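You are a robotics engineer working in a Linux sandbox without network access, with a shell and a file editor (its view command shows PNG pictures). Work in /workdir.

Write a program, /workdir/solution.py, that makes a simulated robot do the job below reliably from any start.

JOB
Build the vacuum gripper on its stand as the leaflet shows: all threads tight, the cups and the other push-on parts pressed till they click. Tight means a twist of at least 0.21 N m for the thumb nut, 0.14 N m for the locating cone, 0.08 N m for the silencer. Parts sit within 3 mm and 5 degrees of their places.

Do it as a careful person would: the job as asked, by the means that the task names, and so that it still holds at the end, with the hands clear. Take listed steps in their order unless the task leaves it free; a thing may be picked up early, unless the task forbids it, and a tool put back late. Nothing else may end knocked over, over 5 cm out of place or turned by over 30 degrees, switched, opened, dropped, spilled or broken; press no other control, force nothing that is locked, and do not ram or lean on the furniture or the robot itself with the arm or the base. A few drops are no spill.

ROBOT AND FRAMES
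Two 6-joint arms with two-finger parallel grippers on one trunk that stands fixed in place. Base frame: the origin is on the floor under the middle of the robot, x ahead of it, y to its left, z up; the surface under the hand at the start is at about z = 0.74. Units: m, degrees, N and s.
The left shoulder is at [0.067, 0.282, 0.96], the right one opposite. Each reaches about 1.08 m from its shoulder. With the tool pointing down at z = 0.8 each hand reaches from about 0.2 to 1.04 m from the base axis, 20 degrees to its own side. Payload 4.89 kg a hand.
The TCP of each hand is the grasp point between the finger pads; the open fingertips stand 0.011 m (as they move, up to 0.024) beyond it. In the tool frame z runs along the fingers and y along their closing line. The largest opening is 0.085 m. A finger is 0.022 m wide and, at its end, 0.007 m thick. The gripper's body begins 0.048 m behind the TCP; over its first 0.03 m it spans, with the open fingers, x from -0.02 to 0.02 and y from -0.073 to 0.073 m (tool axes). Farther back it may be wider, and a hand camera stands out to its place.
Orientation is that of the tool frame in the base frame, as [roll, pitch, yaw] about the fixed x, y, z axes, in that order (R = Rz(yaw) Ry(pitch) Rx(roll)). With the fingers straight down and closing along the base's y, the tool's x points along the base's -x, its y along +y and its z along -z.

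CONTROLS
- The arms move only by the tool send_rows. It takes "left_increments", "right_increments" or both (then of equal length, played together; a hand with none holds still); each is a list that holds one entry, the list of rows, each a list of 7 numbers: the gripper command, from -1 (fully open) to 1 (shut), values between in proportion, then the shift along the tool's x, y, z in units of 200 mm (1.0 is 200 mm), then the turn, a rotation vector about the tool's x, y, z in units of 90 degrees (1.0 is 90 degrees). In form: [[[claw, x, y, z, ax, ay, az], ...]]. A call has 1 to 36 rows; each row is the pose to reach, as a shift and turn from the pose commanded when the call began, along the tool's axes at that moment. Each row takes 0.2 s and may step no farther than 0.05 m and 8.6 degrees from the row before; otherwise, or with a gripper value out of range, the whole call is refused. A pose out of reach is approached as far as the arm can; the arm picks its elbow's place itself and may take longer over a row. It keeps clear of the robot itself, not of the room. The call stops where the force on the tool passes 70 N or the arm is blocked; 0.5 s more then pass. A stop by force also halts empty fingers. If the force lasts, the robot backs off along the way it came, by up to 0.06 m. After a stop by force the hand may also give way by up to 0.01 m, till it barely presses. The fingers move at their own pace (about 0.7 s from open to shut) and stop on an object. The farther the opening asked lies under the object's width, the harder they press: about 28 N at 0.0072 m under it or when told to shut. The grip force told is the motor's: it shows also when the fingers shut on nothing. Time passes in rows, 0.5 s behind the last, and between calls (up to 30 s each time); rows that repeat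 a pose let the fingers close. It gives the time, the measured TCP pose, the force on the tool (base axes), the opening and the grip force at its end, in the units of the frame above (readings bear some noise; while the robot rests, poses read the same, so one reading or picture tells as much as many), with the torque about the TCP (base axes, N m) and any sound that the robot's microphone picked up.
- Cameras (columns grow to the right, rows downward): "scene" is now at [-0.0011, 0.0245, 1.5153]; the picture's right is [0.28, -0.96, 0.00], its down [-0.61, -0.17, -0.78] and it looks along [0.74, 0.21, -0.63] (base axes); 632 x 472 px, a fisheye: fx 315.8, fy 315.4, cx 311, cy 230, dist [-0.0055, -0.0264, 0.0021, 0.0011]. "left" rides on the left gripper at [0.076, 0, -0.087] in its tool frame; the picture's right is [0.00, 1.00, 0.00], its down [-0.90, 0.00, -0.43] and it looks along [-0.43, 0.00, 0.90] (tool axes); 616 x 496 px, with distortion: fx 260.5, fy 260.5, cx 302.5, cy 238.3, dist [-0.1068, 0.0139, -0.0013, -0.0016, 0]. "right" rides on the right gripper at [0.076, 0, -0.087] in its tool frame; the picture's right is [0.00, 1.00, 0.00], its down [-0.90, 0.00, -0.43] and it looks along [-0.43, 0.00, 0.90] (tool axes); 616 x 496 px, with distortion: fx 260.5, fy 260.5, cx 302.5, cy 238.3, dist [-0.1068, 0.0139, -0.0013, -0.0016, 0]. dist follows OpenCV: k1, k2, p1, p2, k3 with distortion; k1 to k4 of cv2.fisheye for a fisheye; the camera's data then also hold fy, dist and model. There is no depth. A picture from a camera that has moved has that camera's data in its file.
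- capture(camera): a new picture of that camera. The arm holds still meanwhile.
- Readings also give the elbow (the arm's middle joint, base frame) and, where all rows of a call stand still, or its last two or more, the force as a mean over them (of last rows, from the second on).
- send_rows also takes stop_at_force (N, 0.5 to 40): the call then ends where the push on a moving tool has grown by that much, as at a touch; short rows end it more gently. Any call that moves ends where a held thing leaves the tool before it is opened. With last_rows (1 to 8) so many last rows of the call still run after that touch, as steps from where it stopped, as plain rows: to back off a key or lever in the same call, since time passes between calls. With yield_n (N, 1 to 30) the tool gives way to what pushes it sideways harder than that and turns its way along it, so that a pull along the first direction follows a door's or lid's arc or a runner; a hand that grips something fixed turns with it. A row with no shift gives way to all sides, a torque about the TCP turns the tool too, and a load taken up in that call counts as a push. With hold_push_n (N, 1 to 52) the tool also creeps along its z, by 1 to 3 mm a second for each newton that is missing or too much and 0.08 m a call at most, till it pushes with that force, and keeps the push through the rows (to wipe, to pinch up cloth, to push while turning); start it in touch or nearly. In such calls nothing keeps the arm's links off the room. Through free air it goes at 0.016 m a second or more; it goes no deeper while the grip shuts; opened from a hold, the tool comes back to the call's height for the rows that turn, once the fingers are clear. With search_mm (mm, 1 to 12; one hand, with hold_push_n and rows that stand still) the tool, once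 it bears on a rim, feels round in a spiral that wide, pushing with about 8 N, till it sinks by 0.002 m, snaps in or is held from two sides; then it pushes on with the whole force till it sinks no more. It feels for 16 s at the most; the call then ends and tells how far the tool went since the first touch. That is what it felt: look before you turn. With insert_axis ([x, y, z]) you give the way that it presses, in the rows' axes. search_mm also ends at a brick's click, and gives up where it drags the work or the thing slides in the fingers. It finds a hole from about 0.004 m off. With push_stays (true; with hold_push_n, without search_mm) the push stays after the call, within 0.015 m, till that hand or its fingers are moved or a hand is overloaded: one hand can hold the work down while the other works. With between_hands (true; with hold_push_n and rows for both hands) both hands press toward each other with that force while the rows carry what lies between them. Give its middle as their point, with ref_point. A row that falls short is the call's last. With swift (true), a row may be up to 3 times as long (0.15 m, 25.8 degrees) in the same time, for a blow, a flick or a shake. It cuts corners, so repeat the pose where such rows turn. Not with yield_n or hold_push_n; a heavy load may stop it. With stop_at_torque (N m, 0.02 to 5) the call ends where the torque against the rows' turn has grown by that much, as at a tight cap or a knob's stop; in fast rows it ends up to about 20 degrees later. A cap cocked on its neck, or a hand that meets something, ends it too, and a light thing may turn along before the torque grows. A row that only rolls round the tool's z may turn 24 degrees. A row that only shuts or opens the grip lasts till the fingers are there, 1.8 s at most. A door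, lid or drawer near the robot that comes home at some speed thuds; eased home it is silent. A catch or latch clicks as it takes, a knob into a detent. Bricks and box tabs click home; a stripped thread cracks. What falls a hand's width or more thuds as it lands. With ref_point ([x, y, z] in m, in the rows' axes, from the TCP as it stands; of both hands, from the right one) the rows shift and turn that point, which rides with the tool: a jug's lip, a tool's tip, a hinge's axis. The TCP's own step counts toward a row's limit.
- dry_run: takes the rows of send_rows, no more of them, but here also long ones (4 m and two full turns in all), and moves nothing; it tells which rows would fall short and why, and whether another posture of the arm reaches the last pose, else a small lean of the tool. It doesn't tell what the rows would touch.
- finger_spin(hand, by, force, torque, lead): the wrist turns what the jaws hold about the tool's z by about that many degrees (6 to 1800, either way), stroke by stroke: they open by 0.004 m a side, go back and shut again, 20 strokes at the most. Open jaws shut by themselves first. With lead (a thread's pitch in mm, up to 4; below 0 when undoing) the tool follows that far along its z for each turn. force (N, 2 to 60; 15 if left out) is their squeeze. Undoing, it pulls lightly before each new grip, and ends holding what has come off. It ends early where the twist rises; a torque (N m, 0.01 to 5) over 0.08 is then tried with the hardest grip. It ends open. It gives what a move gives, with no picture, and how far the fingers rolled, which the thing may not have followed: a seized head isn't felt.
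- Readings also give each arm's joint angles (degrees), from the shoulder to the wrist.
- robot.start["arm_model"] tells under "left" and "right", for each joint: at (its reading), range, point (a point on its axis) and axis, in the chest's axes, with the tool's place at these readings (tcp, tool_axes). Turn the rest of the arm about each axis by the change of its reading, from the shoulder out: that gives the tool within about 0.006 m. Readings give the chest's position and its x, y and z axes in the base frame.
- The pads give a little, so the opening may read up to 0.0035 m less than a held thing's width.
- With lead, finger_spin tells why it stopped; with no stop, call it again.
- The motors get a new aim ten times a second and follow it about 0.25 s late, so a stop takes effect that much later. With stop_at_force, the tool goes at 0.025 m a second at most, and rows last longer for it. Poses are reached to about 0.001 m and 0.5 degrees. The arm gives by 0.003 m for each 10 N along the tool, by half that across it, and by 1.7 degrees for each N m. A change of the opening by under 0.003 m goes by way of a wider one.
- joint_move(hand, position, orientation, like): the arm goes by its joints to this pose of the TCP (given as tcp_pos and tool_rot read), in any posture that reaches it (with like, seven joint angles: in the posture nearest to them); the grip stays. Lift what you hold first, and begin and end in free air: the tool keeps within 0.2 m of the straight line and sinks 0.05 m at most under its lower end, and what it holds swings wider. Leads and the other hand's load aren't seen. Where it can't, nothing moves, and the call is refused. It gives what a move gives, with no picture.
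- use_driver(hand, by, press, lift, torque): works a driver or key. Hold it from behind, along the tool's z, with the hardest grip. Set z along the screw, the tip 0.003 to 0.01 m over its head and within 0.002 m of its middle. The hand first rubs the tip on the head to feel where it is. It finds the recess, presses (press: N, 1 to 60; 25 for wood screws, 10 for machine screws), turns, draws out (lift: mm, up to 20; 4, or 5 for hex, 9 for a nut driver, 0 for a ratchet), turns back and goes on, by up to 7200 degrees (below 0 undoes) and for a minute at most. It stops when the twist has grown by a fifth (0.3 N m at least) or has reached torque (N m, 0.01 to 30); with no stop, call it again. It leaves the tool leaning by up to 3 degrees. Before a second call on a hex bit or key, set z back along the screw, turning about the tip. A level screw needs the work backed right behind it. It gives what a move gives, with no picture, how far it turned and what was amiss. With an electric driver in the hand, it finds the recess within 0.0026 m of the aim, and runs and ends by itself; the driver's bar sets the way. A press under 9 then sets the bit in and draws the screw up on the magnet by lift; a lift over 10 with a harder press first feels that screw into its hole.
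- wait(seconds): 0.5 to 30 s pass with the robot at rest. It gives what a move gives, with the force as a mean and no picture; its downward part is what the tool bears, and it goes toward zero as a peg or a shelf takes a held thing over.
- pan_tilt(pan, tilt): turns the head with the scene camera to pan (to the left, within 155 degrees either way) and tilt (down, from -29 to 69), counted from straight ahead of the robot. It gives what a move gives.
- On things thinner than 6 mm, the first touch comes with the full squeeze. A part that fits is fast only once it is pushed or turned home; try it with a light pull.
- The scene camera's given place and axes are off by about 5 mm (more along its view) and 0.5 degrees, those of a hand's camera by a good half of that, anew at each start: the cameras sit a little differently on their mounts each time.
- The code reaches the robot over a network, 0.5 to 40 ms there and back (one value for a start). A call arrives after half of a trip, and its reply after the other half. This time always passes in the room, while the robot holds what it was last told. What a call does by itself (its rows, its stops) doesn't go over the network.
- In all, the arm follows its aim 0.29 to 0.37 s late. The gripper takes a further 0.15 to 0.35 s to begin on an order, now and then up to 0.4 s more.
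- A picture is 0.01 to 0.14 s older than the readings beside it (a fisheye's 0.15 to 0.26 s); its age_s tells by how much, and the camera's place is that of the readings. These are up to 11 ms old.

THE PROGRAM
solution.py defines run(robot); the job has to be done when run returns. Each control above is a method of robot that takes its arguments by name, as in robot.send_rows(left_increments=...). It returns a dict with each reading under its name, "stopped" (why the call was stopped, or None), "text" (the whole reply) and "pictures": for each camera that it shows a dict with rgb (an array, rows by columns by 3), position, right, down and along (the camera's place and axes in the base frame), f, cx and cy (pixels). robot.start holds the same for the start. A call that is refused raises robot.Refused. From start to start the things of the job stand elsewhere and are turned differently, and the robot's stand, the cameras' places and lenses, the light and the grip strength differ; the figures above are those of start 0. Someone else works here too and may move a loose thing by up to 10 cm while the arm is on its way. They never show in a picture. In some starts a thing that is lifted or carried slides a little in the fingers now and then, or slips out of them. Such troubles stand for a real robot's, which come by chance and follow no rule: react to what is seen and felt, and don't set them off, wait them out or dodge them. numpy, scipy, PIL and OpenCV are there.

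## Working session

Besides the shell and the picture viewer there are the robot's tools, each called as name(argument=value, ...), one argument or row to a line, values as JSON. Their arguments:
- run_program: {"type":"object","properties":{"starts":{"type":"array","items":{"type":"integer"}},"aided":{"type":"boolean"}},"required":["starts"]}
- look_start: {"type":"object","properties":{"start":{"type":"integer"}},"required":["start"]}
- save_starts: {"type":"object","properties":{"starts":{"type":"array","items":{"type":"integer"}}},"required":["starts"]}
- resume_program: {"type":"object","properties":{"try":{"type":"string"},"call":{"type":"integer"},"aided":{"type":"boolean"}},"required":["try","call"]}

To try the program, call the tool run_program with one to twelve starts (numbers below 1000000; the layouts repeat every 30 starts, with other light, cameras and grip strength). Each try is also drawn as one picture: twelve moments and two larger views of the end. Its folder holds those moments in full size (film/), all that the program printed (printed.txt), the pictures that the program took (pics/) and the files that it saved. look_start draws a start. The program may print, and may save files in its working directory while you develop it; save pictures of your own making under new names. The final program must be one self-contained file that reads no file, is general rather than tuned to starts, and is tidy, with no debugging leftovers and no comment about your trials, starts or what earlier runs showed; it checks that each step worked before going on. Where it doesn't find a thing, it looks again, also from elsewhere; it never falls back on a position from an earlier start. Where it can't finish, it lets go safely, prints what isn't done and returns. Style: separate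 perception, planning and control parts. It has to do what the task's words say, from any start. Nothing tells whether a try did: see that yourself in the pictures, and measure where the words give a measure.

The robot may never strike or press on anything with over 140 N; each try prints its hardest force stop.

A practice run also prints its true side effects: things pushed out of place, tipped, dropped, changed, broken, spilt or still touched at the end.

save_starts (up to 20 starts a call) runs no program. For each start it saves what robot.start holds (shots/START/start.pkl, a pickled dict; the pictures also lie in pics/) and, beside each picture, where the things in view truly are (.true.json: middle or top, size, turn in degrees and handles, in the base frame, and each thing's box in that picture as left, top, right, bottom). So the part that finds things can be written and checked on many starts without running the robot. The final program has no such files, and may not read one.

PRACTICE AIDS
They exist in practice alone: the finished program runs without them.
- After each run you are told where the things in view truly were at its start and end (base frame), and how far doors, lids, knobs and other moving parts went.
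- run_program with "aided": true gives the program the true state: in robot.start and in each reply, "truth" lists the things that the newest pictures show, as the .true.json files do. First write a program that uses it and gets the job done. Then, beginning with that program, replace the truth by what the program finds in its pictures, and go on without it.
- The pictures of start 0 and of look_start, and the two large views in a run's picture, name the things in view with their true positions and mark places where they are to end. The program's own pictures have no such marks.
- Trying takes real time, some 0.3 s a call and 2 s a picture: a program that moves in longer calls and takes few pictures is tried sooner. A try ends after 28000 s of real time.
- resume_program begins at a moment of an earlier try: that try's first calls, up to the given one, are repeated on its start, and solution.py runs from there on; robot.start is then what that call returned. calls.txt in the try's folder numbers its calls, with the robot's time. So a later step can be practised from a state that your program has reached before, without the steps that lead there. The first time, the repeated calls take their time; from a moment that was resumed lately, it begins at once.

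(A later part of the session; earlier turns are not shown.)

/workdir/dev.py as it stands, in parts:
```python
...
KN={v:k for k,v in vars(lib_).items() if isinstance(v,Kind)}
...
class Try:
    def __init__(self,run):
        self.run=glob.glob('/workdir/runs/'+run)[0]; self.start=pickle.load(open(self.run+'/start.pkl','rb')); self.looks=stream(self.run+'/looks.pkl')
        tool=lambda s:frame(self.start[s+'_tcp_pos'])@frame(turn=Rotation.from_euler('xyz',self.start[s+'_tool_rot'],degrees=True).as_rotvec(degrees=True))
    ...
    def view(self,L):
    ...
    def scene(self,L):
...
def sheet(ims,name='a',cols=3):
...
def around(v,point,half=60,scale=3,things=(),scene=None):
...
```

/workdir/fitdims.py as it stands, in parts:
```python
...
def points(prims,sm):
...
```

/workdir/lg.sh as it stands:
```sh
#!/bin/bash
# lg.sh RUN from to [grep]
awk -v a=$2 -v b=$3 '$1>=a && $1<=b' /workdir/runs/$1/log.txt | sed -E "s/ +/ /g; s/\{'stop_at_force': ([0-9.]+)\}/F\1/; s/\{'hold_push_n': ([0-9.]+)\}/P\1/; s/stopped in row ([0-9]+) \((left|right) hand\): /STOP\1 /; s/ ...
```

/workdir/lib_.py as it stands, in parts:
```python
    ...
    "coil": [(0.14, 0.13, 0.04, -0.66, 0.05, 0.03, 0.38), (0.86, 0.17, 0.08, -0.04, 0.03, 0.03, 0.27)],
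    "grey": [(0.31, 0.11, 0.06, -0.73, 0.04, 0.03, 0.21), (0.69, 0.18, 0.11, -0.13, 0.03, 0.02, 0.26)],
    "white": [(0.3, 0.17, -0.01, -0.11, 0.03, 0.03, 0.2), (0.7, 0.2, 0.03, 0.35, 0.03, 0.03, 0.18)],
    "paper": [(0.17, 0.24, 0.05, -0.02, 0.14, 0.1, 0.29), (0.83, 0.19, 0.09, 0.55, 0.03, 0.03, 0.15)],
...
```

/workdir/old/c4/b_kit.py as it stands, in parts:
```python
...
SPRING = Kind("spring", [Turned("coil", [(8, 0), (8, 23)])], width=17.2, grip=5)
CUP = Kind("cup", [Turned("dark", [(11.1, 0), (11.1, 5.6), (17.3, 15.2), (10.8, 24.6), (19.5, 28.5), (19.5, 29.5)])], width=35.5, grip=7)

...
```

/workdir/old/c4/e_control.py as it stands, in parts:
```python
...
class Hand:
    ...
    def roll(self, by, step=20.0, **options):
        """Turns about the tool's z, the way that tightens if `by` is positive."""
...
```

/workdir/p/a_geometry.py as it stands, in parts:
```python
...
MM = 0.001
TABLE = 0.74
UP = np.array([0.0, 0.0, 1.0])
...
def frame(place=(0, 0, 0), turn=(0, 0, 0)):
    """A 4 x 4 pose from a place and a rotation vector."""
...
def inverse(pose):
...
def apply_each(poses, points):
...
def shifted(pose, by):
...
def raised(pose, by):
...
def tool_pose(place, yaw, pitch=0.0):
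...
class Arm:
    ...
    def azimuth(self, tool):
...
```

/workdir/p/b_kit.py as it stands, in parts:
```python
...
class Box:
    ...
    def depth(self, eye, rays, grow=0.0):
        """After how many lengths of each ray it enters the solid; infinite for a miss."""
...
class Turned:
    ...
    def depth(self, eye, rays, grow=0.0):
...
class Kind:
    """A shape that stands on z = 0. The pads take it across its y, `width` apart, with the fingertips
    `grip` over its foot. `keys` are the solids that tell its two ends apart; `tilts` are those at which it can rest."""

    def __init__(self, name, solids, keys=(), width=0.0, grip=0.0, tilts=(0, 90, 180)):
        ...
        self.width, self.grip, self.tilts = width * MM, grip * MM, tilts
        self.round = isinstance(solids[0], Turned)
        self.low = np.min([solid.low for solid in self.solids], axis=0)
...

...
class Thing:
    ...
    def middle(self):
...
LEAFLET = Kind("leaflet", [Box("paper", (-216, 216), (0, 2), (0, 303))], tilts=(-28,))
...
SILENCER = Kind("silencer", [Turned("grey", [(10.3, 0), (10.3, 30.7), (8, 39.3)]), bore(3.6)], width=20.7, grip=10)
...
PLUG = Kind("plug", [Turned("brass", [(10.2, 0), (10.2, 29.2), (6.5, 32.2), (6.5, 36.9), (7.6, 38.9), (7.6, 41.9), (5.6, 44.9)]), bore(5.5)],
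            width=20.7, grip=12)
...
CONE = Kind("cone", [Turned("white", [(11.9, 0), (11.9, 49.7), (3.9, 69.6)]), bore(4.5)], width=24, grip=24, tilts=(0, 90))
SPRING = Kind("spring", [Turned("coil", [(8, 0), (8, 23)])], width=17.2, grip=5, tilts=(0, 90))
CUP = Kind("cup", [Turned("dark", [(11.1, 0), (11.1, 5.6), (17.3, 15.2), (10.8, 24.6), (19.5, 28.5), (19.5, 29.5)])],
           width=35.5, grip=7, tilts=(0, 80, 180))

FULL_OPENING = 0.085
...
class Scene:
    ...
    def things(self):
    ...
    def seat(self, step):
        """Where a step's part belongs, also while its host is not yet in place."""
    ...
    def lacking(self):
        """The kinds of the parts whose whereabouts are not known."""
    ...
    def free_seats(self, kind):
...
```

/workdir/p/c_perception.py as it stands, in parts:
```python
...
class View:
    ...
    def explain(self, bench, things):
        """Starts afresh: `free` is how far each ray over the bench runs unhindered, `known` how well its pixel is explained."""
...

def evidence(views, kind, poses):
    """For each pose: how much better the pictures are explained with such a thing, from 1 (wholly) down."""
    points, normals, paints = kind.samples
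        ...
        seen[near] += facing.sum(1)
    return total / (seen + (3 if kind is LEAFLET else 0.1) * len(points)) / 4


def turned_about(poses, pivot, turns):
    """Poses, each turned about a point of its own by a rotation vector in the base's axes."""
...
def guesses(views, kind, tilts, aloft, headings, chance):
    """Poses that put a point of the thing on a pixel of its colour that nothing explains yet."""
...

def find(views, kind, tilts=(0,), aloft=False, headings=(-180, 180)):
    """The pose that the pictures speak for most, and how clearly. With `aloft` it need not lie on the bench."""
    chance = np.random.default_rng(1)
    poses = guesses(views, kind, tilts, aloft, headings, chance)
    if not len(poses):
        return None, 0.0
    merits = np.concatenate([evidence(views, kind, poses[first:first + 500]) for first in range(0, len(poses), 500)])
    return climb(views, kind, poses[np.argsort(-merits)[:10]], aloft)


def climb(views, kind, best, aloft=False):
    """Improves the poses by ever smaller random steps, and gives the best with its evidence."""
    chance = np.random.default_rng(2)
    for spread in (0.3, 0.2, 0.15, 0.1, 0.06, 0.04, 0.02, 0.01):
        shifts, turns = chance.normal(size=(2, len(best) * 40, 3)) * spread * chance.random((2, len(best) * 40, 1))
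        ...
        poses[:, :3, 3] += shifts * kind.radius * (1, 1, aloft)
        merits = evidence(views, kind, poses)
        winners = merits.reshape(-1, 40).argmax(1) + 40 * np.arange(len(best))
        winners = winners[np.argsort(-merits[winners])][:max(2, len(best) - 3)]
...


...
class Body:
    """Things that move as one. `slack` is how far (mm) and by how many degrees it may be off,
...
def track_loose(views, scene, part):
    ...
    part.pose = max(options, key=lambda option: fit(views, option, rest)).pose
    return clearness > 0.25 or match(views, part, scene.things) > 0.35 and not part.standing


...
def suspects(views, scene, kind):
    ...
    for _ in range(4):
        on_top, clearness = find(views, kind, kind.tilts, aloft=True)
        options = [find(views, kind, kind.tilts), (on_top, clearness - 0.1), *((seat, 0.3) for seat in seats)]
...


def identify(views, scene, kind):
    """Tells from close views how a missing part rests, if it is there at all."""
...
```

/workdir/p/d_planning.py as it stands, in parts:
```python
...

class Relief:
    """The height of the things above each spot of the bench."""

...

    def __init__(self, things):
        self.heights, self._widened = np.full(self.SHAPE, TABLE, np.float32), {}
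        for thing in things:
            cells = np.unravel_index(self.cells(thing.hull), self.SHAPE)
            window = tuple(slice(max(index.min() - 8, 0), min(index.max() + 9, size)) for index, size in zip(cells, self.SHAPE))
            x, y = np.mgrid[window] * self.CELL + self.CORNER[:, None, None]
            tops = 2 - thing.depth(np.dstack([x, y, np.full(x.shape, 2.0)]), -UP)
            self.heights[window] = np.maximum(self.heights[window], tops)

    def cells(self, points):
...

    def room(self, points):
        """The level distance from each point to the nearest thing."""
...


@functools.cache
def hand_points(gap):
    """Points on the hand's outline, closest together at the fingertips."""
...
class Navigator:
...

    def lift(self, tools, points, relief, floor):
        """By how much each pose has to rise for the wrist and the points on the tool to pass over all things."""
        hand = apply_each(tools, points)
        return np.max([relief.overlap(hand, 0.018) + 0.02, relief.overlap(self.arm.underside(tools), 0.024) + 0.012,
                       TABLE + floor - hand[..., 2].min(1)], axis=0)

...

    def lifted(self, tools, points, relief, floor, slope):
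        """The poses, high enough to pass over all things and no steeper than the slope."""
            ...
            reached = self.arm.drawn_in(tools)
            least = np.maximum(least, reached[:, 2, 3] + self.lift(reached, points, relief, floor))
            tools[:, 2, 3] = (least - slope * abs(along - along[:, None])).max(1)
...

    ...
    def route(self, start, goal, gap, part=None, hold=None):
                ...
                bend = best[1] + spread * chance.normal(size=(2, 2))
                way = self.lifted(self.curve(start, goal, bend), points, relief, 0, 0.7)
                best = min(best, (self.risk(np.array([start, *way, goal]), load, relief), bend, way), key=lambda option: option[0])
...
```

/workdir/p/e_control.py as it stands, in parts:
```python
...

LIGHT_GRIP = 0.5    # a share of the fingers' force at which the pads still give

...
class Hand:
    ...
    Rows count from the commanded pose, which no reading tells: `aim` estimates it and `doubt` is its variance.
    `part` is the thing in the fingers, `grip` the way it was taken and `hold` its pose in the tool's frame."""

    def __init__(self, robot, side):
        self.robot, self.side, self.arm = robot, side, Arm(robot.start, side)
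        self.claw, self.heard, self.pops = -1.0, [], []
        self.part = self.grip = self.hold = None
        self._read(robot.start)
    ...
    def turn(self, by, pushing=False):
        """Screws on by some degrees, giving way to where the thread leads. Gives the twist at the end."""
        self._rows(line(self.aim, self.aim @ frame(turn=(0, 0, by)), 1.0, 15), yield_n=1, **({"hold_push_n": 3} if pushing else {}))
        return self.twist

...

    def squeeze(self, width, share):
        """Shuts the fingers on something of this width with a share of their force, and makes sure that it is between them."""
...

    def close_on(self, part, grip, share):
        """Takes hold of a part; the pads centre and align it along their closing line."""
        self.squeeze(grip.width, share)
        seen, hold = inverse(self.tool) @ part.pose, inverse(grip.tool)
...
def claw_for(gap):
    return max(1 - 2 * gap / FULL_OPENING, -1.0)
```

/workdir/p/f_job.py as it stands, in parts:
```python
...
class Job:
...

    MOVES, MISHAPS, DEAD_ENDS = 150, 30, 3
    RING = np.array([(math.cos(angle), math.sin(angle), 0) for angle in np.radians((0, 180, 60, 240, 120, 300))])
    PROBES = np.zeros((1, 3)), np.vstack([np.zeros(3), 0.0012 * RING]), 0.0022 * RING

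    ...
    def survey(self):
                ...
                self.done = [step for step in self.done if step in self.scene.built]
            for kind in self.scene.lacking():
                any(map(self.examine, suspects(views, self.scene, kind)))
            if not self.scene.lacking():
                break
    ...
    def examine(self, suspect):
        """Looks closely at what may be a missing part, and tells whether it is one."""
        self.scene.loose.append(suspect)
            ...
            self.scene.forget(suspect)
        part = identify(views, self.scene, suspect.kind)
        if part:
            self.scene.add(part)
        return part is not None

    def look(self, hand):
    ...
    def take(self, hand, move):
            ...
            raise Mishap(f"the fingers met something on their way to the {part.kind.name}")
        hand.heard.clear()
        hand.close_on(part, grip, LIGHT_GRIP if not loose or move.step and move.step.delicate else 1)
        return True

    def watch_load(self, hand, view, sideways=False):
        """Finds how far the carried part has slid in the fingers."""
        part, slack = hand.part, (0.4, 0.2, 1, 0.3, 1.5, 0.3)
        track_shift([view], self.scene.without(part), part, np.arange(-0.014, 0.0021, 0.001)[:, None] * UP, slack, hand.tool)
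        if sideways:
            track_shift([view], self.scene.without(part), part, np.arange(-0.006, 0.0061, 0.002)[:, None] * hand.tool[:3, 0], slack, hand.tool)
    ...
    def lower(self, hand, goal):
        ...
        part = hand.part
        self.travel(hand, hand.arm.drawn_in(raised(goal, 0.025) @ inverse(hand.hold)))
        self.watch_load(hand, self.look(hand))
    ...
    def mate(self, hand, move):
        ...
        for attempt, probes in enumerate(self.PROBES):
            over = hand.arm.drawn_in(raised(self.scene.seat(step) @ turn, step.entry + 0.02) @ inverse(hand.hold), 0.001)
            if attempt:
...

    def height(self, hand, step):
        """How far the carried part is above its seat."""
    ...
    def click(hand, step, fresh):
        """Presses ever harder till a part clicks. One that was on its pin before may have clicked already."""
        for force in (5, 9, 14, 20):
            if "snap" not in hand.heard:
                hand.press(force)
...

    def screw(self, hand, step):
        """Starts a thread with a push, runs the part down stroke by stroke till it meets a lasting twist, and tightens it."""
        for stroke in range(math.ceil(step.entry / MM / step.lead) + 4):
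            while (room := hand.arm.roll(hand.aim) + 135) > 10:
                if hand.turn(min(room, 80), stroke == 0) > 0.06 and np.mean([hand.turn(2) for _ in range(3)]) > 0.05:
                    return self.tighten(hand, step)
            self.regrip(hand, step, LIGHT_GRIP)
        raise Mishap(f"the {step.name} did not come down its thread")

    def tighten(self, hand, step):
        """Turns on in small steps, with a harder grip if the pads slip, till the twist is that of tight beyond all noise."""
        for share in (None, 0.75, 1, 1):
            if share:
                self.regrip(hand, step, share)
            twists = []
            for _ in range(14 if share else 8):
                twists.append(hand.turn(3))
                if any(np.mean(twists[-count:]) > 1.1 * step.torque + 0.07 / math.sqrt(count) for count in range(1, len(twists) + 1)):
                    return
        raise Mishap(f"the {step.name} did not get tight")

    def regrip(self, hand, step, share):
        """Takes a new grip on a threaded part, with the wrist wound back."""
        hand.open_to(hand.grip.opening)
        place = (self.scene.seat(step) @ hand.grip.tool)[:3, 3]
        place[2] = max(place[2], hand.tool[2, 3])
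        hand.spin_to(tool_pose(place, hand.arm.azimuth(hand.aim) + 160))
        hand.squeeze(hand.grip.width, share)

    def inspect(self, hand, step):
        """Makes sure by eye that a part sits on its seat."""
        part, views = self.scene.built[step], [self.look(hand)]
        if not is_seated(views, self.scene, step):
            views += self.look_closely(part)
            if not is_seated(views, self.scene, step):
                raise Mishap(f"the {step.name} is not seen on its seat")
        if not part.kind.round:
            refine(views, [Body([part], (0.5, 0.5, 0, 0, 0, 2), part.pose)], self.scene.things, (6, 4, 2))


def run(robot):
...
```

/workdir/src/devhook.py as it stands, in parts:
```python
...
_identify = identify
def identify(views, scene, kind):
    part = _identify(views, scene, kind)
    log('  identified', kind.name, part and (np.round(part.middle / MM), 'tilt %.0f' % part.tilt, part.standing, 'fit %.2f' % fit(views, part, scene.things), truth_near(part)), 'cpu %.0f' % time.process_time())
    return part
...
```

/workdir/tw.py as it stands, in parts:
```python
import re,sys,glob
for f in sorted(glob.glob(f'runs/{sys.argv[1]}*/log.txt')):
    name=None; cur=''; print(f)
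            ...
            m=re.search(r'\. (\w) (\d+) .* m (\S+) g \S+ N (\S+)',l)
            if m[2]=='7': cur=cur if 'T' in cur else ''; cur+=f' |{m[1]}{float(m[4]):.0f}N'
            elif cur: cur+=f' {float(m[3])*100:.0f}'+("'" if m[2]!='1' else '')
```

View /workdir/v/a.png

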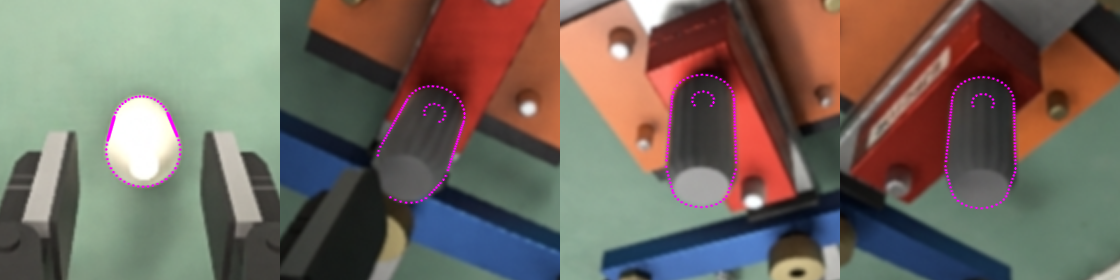

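```bash
cd /workdir; cat build.py | head -40; head -5 paints.txt; python - <<'EOF'
s=open('p/d_planning.py').read()
a=s.index('class Relief:'); b=s.index('@functools.cache\ndef hand_points')
relief=s[a:b]; s=s[:a]+s[b:]
open('p/d_planning.py','w').write(s)
relief=relief.replace('''    """The height of the things above each spot of the bench."""''','''    """For each spot of the bench, the heights of the things' tops and of their undersides."""''')
relief=relief.replace('''        self.heights, self._widened = np.full(self.SHAPE, TABLE, np.float32), {}
        for thing in things:
''','''        self.things, self._widened = list(things), {}
        self.heights = np.maximum(2 - self._depths(2.0, -UP), np.float32(TABLE))

    def _depths(self, level, way):
        depths = np.full(self.SHAPE, np.inf, np.float32)
        for thing in self.things:
''').replace('''            tops = 2 - thing.depth(np.dstack([x, y, np.full(x.shape, 2.0)]), -UP)
            self.heights[window] = np.maximum(self.heights[window], tops)
''','''            depths[window] = np.minimum(depths[window], thing.depth(np.dstack([x, y, np.full(x.shape, level)]), way))
        return depths

    @functools.cached_property
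    def undersides(self):
        return self._depths(0.0, UP)
''').replace('''    def room(self, points):''','''    def buried(self, points):
        """Which points lie well inside a thing or the bench."""
        cells, heights = self.cells(points), points[..., 2]
        return (heights < self.heights.take(cells) - 0.002) & ((heights > self.undersides.take(cells) + 0.002) | (heights < TABLE))

    def room(self, points):''')
s=open('p/b_kit.py').read()
open('p/b_kit.py','w').write(s.rstrip('\n')+'\n\n\n'+relief.rstrip('\n')+'\n')
s=open('p/c_perception.py').read()
s=s.replace('''def find(views, kind, tilts=(0,), aloft=False, headings=(-180, 180)):
    """The pose that the pictures speak for most, and how clearly. With `aloft` it need not lie on the bench."""
    chance = np.random.default_rng(1)
    poses = guesses(views, kind, tilts, aloft, headings, chance)
    if not len(poses):
        return None, 0.0
    merits = np.concatenate([evidence(views, kind, poses[first:first + 500]) for first in range(0, len(poses), 500)])
    return climb(views, kind, poses[np.argsort(-merits)[:10]], aloft)


def climb(views, kind, best, aloft=False):
    """Improves the poses by ever smaller random steps, and gives the best with its evidence."""
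    chance = np.random.default_rng(2)
''','''def find(views, kind, tilts=(0,), among=None, headings=(-180, 180)):
    """The pose that the pictures speak for most, and how clearly. `among` a relief, it need not lie on the bench."""
    poses = guesses(views, kind, tilts, among is not None, headings, np.random.default_rng(1))
    if not len(poses):
        return None, 0.0
    merits = np.concatenate([evidence(views, kind, poses[first:first + 500], among) for first in range(0, len(poses), 500)])
    return climb(views, kind, poses[np.argsort(-merits)[:10]], among)


def climb(views, kind, best, among=None):
    """Improves the poses by ever smaller random steps, and gives the best with its evidence."""
    chance, aloft = np.random.default_rng(2), among is not None
''').replace("        merits = evidence(views, kind, poses)\n","        merits = evidence(views, kind, poses, among)\n")
s=s.replace('''def evidence(views, kind, poses):
    """For each pose: how much better the pictures are explained with such a thing, from 1 (wholly) down."""''','''def evidence(views, kind, poses, among=None):
    """For each pose: how much better the pictures are explained with such a thing, from 1 (wholly) down.
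    It counts against a pose if it cuts into the relief that it lies `among`."""''')
s=s.replace('''    return total / (seen + (3 if kind is LEAFLET else 0.1) * len(points)) / 4
''','''    buried = among.buried(apply_each(poses, points)).mean(1) if among else 0
    return total / (seen + (3 if kind is LEAFLET else 0.1) * len(points)) / 4 - 3 * buried
''')
s=s.replace("on_top, clearness = find(views, kind, kind.tilts, aloft=True)","on_top, clearness = find(views, kind, kind.tilts, Relief(scene.things))")
a=s.index('def identify(')
s=s[:a]+'''def ways_to_rest(views, scene, kind):
    """The likeliest poses of a missing part, each with its odds: on its pin, on the bench on each of its sides, or on other things."""
    for step in scene.free_seats(kind)[:1]:
        yield on_pin(views, scene.things, step, scene.seat(step)), 0.2
    for tilts, among in itertools.product([(tilt,) for tilt in kind.tilts], (None, Relief(scene.things))):
        pose, clearness = find(views, kind, tilts, among)
        if clearness < 0.05:
            continue
        aloft, turned = among is not None, turned_about(pose[None], kind.middle, 180 * UP)[0]
        for pose in [pose, pose @ kind.end_for_end] if kind.round and aloft else [pose, turned] if not kind.round or tilts[0] % 180 else [pose]:
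            part = Thing(kind, climb(views, kind, pose[None], among)[0])
            refine(views, [Body([part], (3, 3, 3 * aloft, 6 * aloft, 6 * aloft, 6))], [part, *scene.things], (7, 5, 3, 2))
            yield part, -0.12 * aloft


def identify(views, scene):
    """Tells from close views which of the missing parts is there, if any, and how it rests."""
    track_assembly(views, scene)
    explain(views, scene, scene.things)
    options = [option for kind in dict.fromkeys(scene.lacking()) for option in ways_to_rest(views, scene, kind)]
    merits = [fit(views, part, scene.things) + odds for part, odds in options]
    if max(merits, default=0) < 0.5:
        return None
    part = options[np.argmax(merits)][0]
    if part.kind.keys:
        settle_ends(views, part, scene)
    return part
'''
s=s.replace("return clearness > 0.25 or match(views, part, scene.things) > 0.35 and not part.standing","return clearness > 0.25 or match(views, part, scene.things) > (0.55 if part.standing else 0.35)")
open('p/c_perception.py','w').write(s)
EOF
cat > t8.py <<'EOF'
# replays all examine() views of the given runs: best options per kind
from dev import *
import re
for run in sys.argv[1:]:
  for d in sorted(glob.glob('/workdir/runs/'+run)):
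    T=Try(os.path.basename(d)); a=None
    for l in open(d+'/log.txt'):
        if 'suspect' in l: a=int(l.split()[0]); name=re.search(r'suspect ([a-z ]+) \[',l)[1]
        if 'identified' in l:
            b=int(l.split()[0]); Ls=[L for L in T.looks if a<L['call']<=b]; V=[T.view(L) for L in Ls]; sc=T.scene(Ls[-1]); sc.loose.pop()
            kind=next(k for k in KN if k.name==name); t0=time.process_time()
            track_assembly(V,sc); explain(V,sc,sc.things)
            O=sorted([(fit(V,p,sc.things)+o,o,p) for p,o in ways_to_rest(V,sc,kind)],key=lambda o:-o[0]); dt=time.process_time()-t0
            false={k.name[:5]:round(float(max([fit(V,p,sc.things)+o for p,o in ways_to_rest(V,sc,k) if o<=0],default=0)),2) for k in (SILENCER,SPRING,CUP,PLUG,CONE) if k is not kind and os.environ.get('F')}
            print(d[-8:],b,name,re.sub(r'array|np\.|cpu.*|\s+',' ',l.split(name)[1])[:48],'|',*['%.2f(%g)t%.0f z%.0f'%(f,o,p.tilt,p.middle[2]/MM) for f,o,p in O[:3]],'%.0fs'%dt,false or '',flush=True)
EOF
sed -i 's/"white": \[(0.3, 0.17, -0.01, -0.11, 0.03, 0.03, 0.2), (0.7, 0.2, 0.03, 0.35, 0.03, 0.03, 0.18)\],/"white": [(0.25, 0.17, -0.01, -0.11, 0.03, 0.03, 0.2), (0.65, 0.2, 0.03, 0.35, 0.03, 0.03, 0.18),\n              (0.1, 0.2, 0.11, 0.5, 0.03, 0.03, 0.18)],/; s/"grey": \[(0.31, 0.11, 0.06, -0.73, 0.04, 0.03, 0.21), (0.69, 0.18, 0.11, -0.13, 0.03, 0.02, 0.26)\],/"grey": [(0.25, 0.11, 0.06, -0.73, 0.04, 0.03, 0.21), (0.6, 0.18, 0.11, -0.13, 0.03, 0.02, 0.26),\n             (0.15, 0.2, 0.11, -0.7, 0.03, 0.03, 0.25)],/' paints.txt; grep -A1 -E 'grey|white' paints.txt | head; (F=1 python t8.py '027_start7[13]' > v/o1.txt 2>&1 &) ; timeout 560 python t8.py '027_start6*' '027_start7[045]'
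```

```text
import glob,sys
def source(upto='z'):
    s=''.join(open(f).read() for f in sorted(glob.glob('/workdir/p/*.py')) if f.split('/')[-1][0]<=upto)
    return s.replace('#PAINTS#\n',open('/workdir/paints.txt').read())
if __name__=='__main__':
    s=source()
    for f in sys.argv[1:]: s+='\n'+open(f).read()
    open('/workdir/solution.py','w').write(s); print(len(s.split('\n')),'lines')
# The shades of the paints, as mixtures: weight, means of redness, blueness and lightness, and their spreads.
PAINTS = {
    "bench": [(0.0, 0.18, 0.03, 0.11, 0.04, 0.03, 0.27), (0.04, 0.01, 0.0, -0.49, 0.03, 0.02, 0.26),
              (0.95, 0.0, -0.0, -0.02, 0.03, 0.02, 0.15)],
    "dark": [(0.11, 0.12, 0.04, -1.45, 0.06, 0.04, 0.38), (0.89, 0.2, 0.11, -0.68, 0.03, 0.03, 0.24)],
    "grey": [(0.25, 0.11, 0.06, -0.73, 0.04, 0.03, 0.21), (0.6, 0.18, 0.11, -0.13, 0.03, 0.02, 0.26),
             (0.15, 0.2, 0.11, -0.7, 0.03, 0.03, 0.25)],
    "white": [(0.25, 0.17, -0.01, -0.11, 0.03, 0.03, 0.2), (0.65, 0.2, 0.03, 0.35, 0.03, 0.03, 0.18),
              (0.1, 0.2, 0.11, 0.5, 0.03, 0.03, 0.18)],
_start68 992 spring  ( ([716., 271., 748.]), 'tilt 90', False, 'fit  | 0.71(-0)t90 z748 0.67(-0)t90 z748 0.55(-0.12)t81 z747 3s 
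_start68 1086 spring  ( ([742., 282., 752.]), 'tilt 0',  True_, 'fit  | 1.08(-0)t0 z752 1.04(-0.12)t178 z751 1.02(-0.12)t2 z751 2s 
_start69 573 silencer  ( ([855., -24., 862.]), 'tilt 1',  False_, 'fit | 0.95(0.2)t1 z862 0.64(-0.12)t1 z862 0.63(-0.12)t1 z862 3s 
_start69 675 silencer  ( ([855., -25., 861.]), 'tilt 0',  False_, 'fit | 0.93(0.2)t0 z861 0.62(-0.12)t0 z861 0.61(-0.12)t1 z861 3s 
_start69 782 silencer  ( ([854., -25., 860.]), 'tilt 0',  False_, 'fit | 0.91(0.2)t0 z860 0.61(-0.12)t0 z860 0.50(-0.12)t180 z856 3s 
_start69 1154 cone  ( ([854., 94., 847.]), 'tilt 0',  False_, 'fit  | 1.39(0.2)t0 z847 1.05(-0.12)t0 z847 0.58(-0.12)t179 z841 3s 
_start70 361 thumb nut  ( ([744., 169., 750.]), 'tilt 0',  True_, 'fit  | 1.07(-0)t0 z750 0.86(-0)t90 z753 0.84(-0.12)t158 z755 3s 
_start70 729 cone  ( ([ 841., -281., 775.]), 'tilt 0',  True_, 'fi | 1.39(-0)t0 z775 1.27(-0.12)t0 z775 0.78(-0.12)t180 z768 2s 
_start74 555 silencer  ( ([662., -62., 792.]), 'tilt 0',  False_, 'fit | 1.09(-0.12)t0 z792 1.05(-0.12)t0 z792 0.97(-0.12)t180 z788 2s 
_start74 652 silencer  ( ([ 739., -181., 792.]), 'tilt 0',  False_, 'f | 1.08(-0.12)t0 z792 1.05(-0.12)t0 z792 0.92(-0.12)t180 z788 2s 
_start75 1027 cup  ( ([ 737., -183., 758.]), 'tilt 90', False, 'fi | 1.14(-0.12)t90 z758 1.13(-0.12)t90 z758 0.80(-0)t80 z757 4s 
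_start75 1117 cup  ( ([ 736., -179., 755.]), 'tilt 180', False, 'f | 0.77(-0)t80 z757 0.72(-0.12)t45 z752 0.69(-0)t180 z755 4s 
_start75 1217 cup  ( ([ 739., -183., 755.]), 'tilt 180', False, 'f | 1.40(-0)t180 z755 1.35(-0.12)t180 z754 1.33(-0.12)t180 z754 3s 
_start75 1314 cup  ( ([ 743., -180., 758.]), 'tilt 90', False, 'fi | 1.18(-0.12)t90 z758 0.90(-0)t80 z757 0.60(-0)t80 z757 3s 
_start75 1412 cup  ( ([ 741., -180., 755.]), 'tilt 0',  True_, 'fi | 1.45(-0)t0 z755 1.38(-0.12)t0 z755 0.81(-0)t80 z757 3s 
```

```bash
cd /workdir; sleep 150; cut -c1-250 v/o1.txt; cat > t7.py <<'EOF'
from dev import *
T=Try('027_start75'); ims=[]
for a,b in ((1012,1027),(1102,1117)):
    Ls=[L for L in T.looks if a<L['call']<=b]; V=[T.view(L) for L in Ls]; sc=T.scene(Ls[-1]); sc.loose.pop(); p=identify(V,sc)
    ims+=[around(v,p.middle,55,2,[p],sc.things+[p]) for v in V[-4:]]
sheet(ims,'a',4)
EOF
python t7.py; W=150 ./lg.sh 027_start75 1027 1420 'take|close|load|left the'| head -20
```

```text
_start71 158 ejector  ( ([945., -69., 758.]), 'tilt 0',  True_, 'fit  | 1.25(-0)t0 z758 1.22(-0.12)t180 z749 1.18(-0.12)t180 z749 4s {'silen': 0.18, 'sprin': 0.37, 'cup': 0.27, 'plug': 0.44, 'cone': 0.0}
_start71 324 cross arm  ( ([880., 302., 766.]), 'tilt 0',  True_, 'fit  | 1.20(-0)t0 z766 1.20(-0)t0 z766 1.09(-0.12)t0 z766 4s {'silen': 0.0, 'sprin': 0.35, 'cup': 0.0, 'plug': 0.0, 'cone': 0.0}
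_start71 411 cross arm  ( ([880., 301., 766.]), 'tilt 0',  True_, 'fit  | 1.17(-0)t0 z766 1.16(-0)t0 z766 1.09(-0.12)t0 z766 3s {'silen': 0.0, 'sprin': 0.27, 'cup': -0.06, 'plug': 0.0, 'cone': 0.0}
_start71 669 thumb nut  ( ([726., 61., 753.]), 'tilt 90', False, 'fit 1 | 1.09(-0)t90 z753 0.98(-0.12)t91 z754 0.72(-0)t90 z753 2s {'silen': 0.32, 'sprin': 0.39, 'cup': -0.02, 'plug': 0.16, 'cone': 0.0}
_start71 764 thumb nut  ( ([761., 241., 750.]), 'tilt 0',  True_, 'fit  | 1.13(-0)t0 z750 1.06(-0.12)t2 z750 0.93(-0)t90 z753 3s {'silen': 0.54, 'sprin': 0.23, 'cup': 0.16, 'plug': 0.34, 'cone': 0.45}
_start71 937 thumb nut  ( ([856., 138., 840.]), 'tilt 2',  False_, 'fit | 1.04(0.2)t2 z840 0.60(-0.12)t108 z844 0.57(-0.12)t51 z842 3s {'silen': 0.0, 'sprin': 0.06, 'cup': 0.12, 'plug': 0.13, 'cone': 0.0}
_start71 1172 silencer  ( ([855., 75., 863.]), 'tilt 1',  False_, 'fit  | 0.71(0.2)t1 z863 0.28(-0)t180 z760 0.25(-0)t90 z750 2s {'sprin': 0.19, 'cup': 0.0, 'plug': 0.0, 'cone': 0.0}
_start71 1345 plug  ( ([ 787., -302., 762.]), 'tilt 0',  True_, 'fi | 1.19(-0)t0 z762 1.08(-0.12)t0 z763 1.05(-0.12)t0 z763 2s {'silen': 0.15, 'sprin': 0.32, 'cup': 0.0, 'cone': 0.0}
_start73 262 beam  ( ([850., 271., 766.]), 'tilt 0',  True_, 'fit  | 1.07(-0)t0 z766 0.98(-0)t0 z766 0.95(-0.12)t0 z766 3s {'silen': 0.78, 'sprin': 0.82, 'cup': 0.53, 'plug': 0.0, 'cone': 0.27}
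_start73 551 thumb nut  ( ([855., 12., 835.]), 'tilt 1',  False_, 'fit  | 1.03(0.2)t1 z835 0.64(-0.12)t115 z838 0.61(-0.12)t132 z839 3s {'silen': 0.17, 'sprin': 0.23, 'cup': 0.0, 'plug': 0.31, 'cone': 0.0}
_start73 830 thumb nut  ( ([856., 188., 835.]), 'tilt 2',  False_, 'fit | 1.05(0.2)t2 z835 0.78(-0.12)t3 z835 0.77(-0.12)t2 z835 3s {'silen': 0.19, 'sprin': 0.15, 'cup': 0.0, 'plug': 0.0, 'cone': 0.0}
_start73 1129 plug  ( ([901., 196., 823.]), 'tilt 33', False, 'fit  | 0.95(-0.12)t88 z835 0.64(-0.12)t26 z825 0.55(-0.12)t89 z835 3s {'silen': 0.31, 'sprin': 0.22, 'cup': 0.24, 'cone': 0.0}
_start73 1207 plug  ( ([904., 195., 821.]), 'tilt 34', False, 'fit  | 0.98(-0.12)t88 z835 0.96(-0.12)t88 z835 0.66(-0.12)t79 z835 4s {'silen': 0.16, 'sprin': 0.12, 'cup': 0.13, 'cone': 0.0}
_start73 1285 plug  ( ([901., 196., 823.]), 'tilt 28', False, 'fit  | 0.93(-0.12)t88 z835 0.92(-0.12)t87 z835 0.64(-0.12)t81 z835 4s {'silen': 0.31, 'sprin': 0.29, 'cup': 0.26, 'cone': 0.0}
1027 1738.8 take cup [ 751. -186. 758.] tilt 90 ('right' 80 0 -45) cost 8.6 to (array([ 740. -180. 740.]) 0)
1032 1751.0 close moved [0. 0.1 0. ] 
1034 1755.5 . r 17 d[ -43.3 -305.6 -88.3] f [-0.8 -0.4 0.0] m 0.01 g 0.0 N 18.3 STOP9 the held thing left the tool
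1034 1755.5 >> Taking stock again because the cup has left the fingers.
1117 1893.1 take cup [ 736. -179. 770.] tilt 180 ('right' 180 0 125) cost 11.0 to (array([ 725. -180. 754.]) 80)
1121 1906.6 take cup [ 728. -175. 770.] tilt 180 ('right' 180 0 125) cost 11.0 to (array([ 725. -180. 754.]) 80)
1127 1915.0 close moved [ 0.1 -0.2 -0. ] 
1131 1922.5 load moved [-0. 0. -2.9] [-0. 0.1 -0. ] | host 
1217 2063.6 take cup [ 739. -183. 769.] tilt 180 ('right' 180 0 125) cost 11.0 to (array([ 725. -180. 754.]) 80)
1224 2081.4 close moved [-0.1 0.1 -0. ] 
1228 2088.8 load moved [ 0.3 -0. -0.4] [ 0. -0.2 0. ] | host 
1314 2230.2 take cup [ 728. -180. 758.] tilt 90 ('right' 80 0 -60) cost 10.3 to (array([ 740. -180. 740.]) 0)
1320 2242.8 close moved [ 0.2 -0.1 -0. ] 
1326 2256.5 load moved [ 0. 0. -0.1] [-0. 0.8 0. ] | host 
1412 2396.1 take cup [ 741. -180. 740.] tilt 0 ('right' 0 0 5) cost 0.1 to cup 1 on the left cross arm
1418 2407.6 close moved [-0.2 -0. 0. ] 
```

View /workdir/v/a.png

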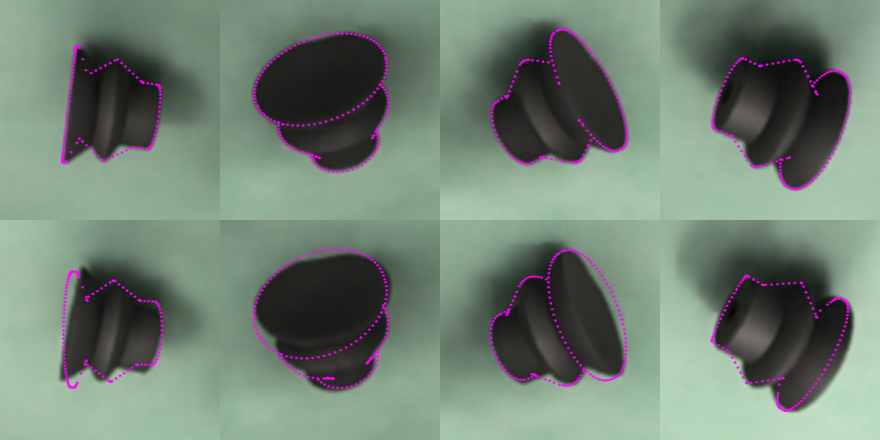

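```bash
cd /workdir; cat runs/02[57]*/log.txt | awk '/STEP/{s=$4} /snap/{match($0,/\{[^}]*\}/); print s, substr($0,RSTART,RLENGTH)}' | sort | uniq -c; python - <<'EOF'
def edit(path,*pairs):
    s=open(path).read()
    for a,b in pairs:
        assert s.count(a)==1,(path,a,s.count(a))
        s=s.replace(a,b)
    open(path,'w').write(s)
def between(path,a,b,new):
    s=open(path).read(); i=s.index(a); j=s.index(b,i); open(path,'w').write(s[:i]+new+s[j:])
open('ed.py','w').write('''def edit(path,*pairs):
    path='/workdir/'+path; s=open(path).read()
    for a,b in pairs:
        assert s.count(a)==1,(path,a,s.count(a))
        s=s.replace(a,b)
    open(path,'w').write(s)
def between(path,a,b,new):
    path='/workdir/'+path; s=open(path).read(); i=s.index(a); j=s.index(b,i); open(path,'w').write(s[:i]+new+s[j:])
''')
edit('p/b_kit.py',("width=35.5, grip=7, tilts=(0, 80, 180))","width=35.5, grip=7)"),
 ("`grip` over its foot. `keys` are the solids that tell its two ends apart; `tilts` are those at which it can rest.","`grip` over its foot; it may `slide` so far down between them and still be held.\n    `keys` are the solids that tell its two ends apart; `tilts` are those at which it can rest."),
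 ("        self.round = isinstance","        self.slide = float(np.clip(solids[0].high[2] - self.grip, 0.015, 0.026))\n        self.round = isinstance"))
edit('p/d_planning.py',
 ('''    def lift(self, tools, points, relief, floor):''','''    def lift(self, tools, points, relief, floor, room=0.02):'''),
 ("relief.overlap(hand, 0.018) + 0.02,","relief.overlap(hand, 0.018) + room,"),
 ("def lifted(self, tools, points, relief, floor, slope):","def lifted(self, tools, points, relief, floor, slope, room=0.02):"),
 ("self.lift(reached, points, relief, floor))","self.lift(reached, points, relief, floor, room))"),
 ("points, relief, 0, 0.7)","points, relief, 0, 0.7, part.kind.slide + 0.005)"))
edit('p/e_control.py',
 ("LIGHT_GRIP = 0.5    # a share of the fingers' force at which the pads still give","LIGHT_GRIP, FIRM_GRIP, HARDEST_GRIP = 14, 22, math.inf\nPAD_GIVE = 0.0072 / 28      # per newton of the grip"),
 ('''    `part` is the thing in the fingers, `grip` the way it was taken and `hold` its pose in the tool's frame."""''','''    `part` is the thing in the fingers, `grip` the way it was taken and `hold` its pose in the tool's frame.
    `axis` is the place that the tool has lately turned round, and `play` how far the fingers shut before they press."""'''),
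 ("        self.claw, self.heard, self.pops = -1.0, [], []\n        self.part = self.grip = self.hold = None","        self.claw, self.play, self.heard, self.pops = -1.0, 0.0, [], []\n        self.part = self.grip = self.hold = self.axis = None"),
 ('''1.0, 15), yield_n=1, **({"hold_push_n": 3} if pushing else {}))
''','''1.0, 10), yield_n=1, **({"hold_push_n": 3} if pushing else {}))
        self.axis = self.axis + by / 240 * (self.tool[:3, 3] - self.axis)
'''),
 ("def close_on(self, part, grip, share):","def close_on(self, part, grip, force):"),("self.squeeze(grip.width, share)","self.squeeze(grip.width, force)"))
between('p/e_control.py','    def squeeze(','    def close_on(','''    def squeeze(self, width, force):
        """Shuts the fingers on something of this width, and makes sure that it is between them. A light grip is tuned by its reading."""
        play = self.play
        for _ in range(3):
            self.claw = claw_for(width - force * PAD_GIVE - play)
            if force == HARDEST_GRIP:
                self._rows([self.aim])
            else:
                self._rows([self.aim] * 10, yield_n=1)
            if force > LIGHT_GRIP or abs(self.pinch - force) < 3:
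                break
            play += (force - self.pinch) * PAD_GIVE
        if abs(self.gap - width) > 0.004 or self.pinch < 3:
            self.open_to(width + FINGER_ROOM)
            raise Mishap("the fingers did not close on the part as they should")
        self.play = play

''')
edit('p/e_control.py',("return max(1 - 2 * gap / FULL_OPENING, -1.0)","return float(np.clip(1 - 2 * gap / FULL_OPENING, -1, 1))"))
edit('p/f_job.py',
 ("move.step.delicate else 1)","move.step.delicate else HARDEST_GRIP)"),
 ("np.arange(-0.014, 0.0021, 0.001)","np.arange(-part.kind.slide, 0.0021, 0.001)"),
 ("raised(goal, 0.025) @ inverse(hand.hold)","raised(goal, part.kind.slide + 0.005) @ inverse(hand.hold)"),
 ("step.entry + 0.02) @ inverse(hand.hold), 0.001)","step.entry + part.kind.slide + 0.005) @ inverse(hand.hold), 0.001)"),
 ('''                hand.heard.clear()
                hand.feel(raised(shifted(seated, probe), -depth), 0.0015)
                if self.height(hand, step) > step.entry - 0.0025:
                    hand.press(4)
                if self.height(hand, step) < step.entry - 0.0025:
                    self.scene.loose.remove(part)
                    self.scene.built[step], self.way_back = part, None
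                    return
''','''                if self.slip_on(hand, step, raised(shifted(seated, probe), -depth)):
                    return
'''),
 ('''    def height(self, hand, step):''','''    def slip_on(self, hand, step, tool):
        """Lowers the carried part toward a pose, and tells whether its pin has taken it."""
        pace = 0.0006 if step.delicate else 0.0015
        hand.heard.clear()
        try:
            hand.feel(tool, pace)
            if not self.is_on_pin(hand, step):
                hand.feel(tool, pace) if step.delicate else hand.press(4)
        finally:
            if hand.part and self.is_on_pin(hand, step):
                self.scene.loose.remove(hand.part)
                self.scene.built[step], self.way_back = hand.part, None
        return step in self.scene.built

    def is_on_pin(self, hand, step):
        return self.height(hand, step) < step.entry - 0.0025

    def height(self, hand, step):'''),
 ("        for force in (5, 9, 14, 20):\n","        for force in (5, 9, 14, 20) if fresh or not step.delicate else (5,):\n"),
 ('''            for kind in self.scene.lacking():
                any(map(self.examine, suspects(views, self.scene, kind)))
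''','''            for kind in self.scene.lacking():
                any(kind not in self.scene.lacking() or self.examine(suspect) is kind for suspect in suspects(views, self.scene, kind))
'''),
 ('''"""Looks closely at what may be a missing part, and tells whether it is one."""''','''"""Looks closely at what may be a missing part, and tells of which kind it is."""'''),
 ("identify(views, self.scene, suspect.kind)","identify(views, self.scene)"),
 ("        return part is not None\n","        return part and part.kind\n"))
between('p/f_job.py','    def screw(','    def inspect(','''    def screw(self, hand, step):
        """Runs a part down its thread stroke by stroke, and tightens it with no harder a grip than it needs."""
        hand.axis = self.scene.seat(step)[:3, 3]
        for stroke in range(math.ceil(step.entry / MM / step.lead) + 4):
            if self.run_down(hand, pushing=stroke == 0 and not step.delicate):
                break
            self.regrip(hand, step, LIGHT_GRIP)
        else:
            raise Mishap(f"the {step.name} did not come down its thread")
        twist = self.tighten(hand, step, 7)
        for force in (FIRM_GRIP, HARDEST_GRIP, HARDEST_GRIP):
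            if twist < self.TWIST_MARGIN * step.torque:
                self.regrip(hand, step, force)
                twist = max(twist, self.tighten(hand, step, 16))
        if twist < step.torque:
            raise Mishap(f"the {step.name} did not get tight")

    @staticmethod
    def run_down(hand, pushing):
        """Makes one stroke of the wrist, and tells whether it met a lasting twist."""
        while (room := hand.arm.roll(hand.aim) + 135) > 10:
            if hand.turn(min(room, 80), pushing) > 0.07 and np.mean([hand.turn(3) for _ in range(4)]) > 0.07:
                return True
        return False

    def tighten(self, hand, step, nudges):
        """Turns on in small steps till a part is tight, and gives the twist that it has had beyond all noise."""
        twists, assured = [], 0.0
        while len(twists) < nudges and assured < self.TWIST_MARGIN * step.torque:
            twists.append(hand.turn(3))
            assured = max(assured, *(np.mean(twists[-count:]) - 0.05 / math.sqrt(count) for count in range(1, len(twists) + 1)))
        return assured

    def regrip(self, hand, step, force):
        """Takes a new grip on a threaded part, right on its axis and with the wrist wound back."""
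        hand.open_to(hand.grip.opening)
        height = max((self.scene.seat(step) @ hand.grip.tool)[2, 3], hand.tool[2, 3])
        tool = tool_pose((*hand.axis[:2], height), hand.arm.azimuth(hand.aim) + 160)
        hand.spin_to(tool)
        hand.settle(tool, [(0, 0, 0)], 0.0005 if step.delicate else 0.001)
        hand.squeeze(hand.grip.width, force)

''')
edit('p/f_job.py',("    MOVES, MISHAPS, DEAD_ENDS = 150, 30, 3\n","    MOVES, MISHAPS, DEAD_ENDS = 150, 30, 3\n    TWIST_MARGIN = 1.2\n"))
edit('src/devhook.py',("def identify(views, scene, kind):\n    part = _identify(views, scene, kind)\n    log('  identified', kind.name,","def identify(views, scene):\n    part = _identify(views, scene)\n    log('  identified', part and part.kind.name,"))
edit('tw.py',("m[2]=='7'","m[2]=='10'"))
EOF
python build.py; python t3.py 2>&1 | tail -12 | cut -c1-200
```

```text
      7 cup {'hold_push_n': 5}
      6 cup {'hold_push_n': 9}
     19 cup {'stop_at_force': 3.0}
     22 ejector 
     13 ejector {'hold_push_n': 5}
      7 ejector {'hold_push_n': 9}
      2 ejector {'yield_n': 1}
      1 filter {'hold_push_n': 5}
      5 filter {'hold_push_n': 9}
      3 filter {'stop_at_force': 3.0}
      8 plug {'hold_push_n': 14}
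      2 sensor {'hold_push_n': 5}
      6 sensor {'stop_at_force': 3.0}
1965 lines
Traceback (most recent call last):
  File "/workdir/t3.py", line 2, in <module>
    for run in [(RUNS+['runs/018_start1'])[int(i)] for i in sys.argv[1].split(',')]:
                                                            ~~~~~~~~^^^
IndexError: list index out of range
```

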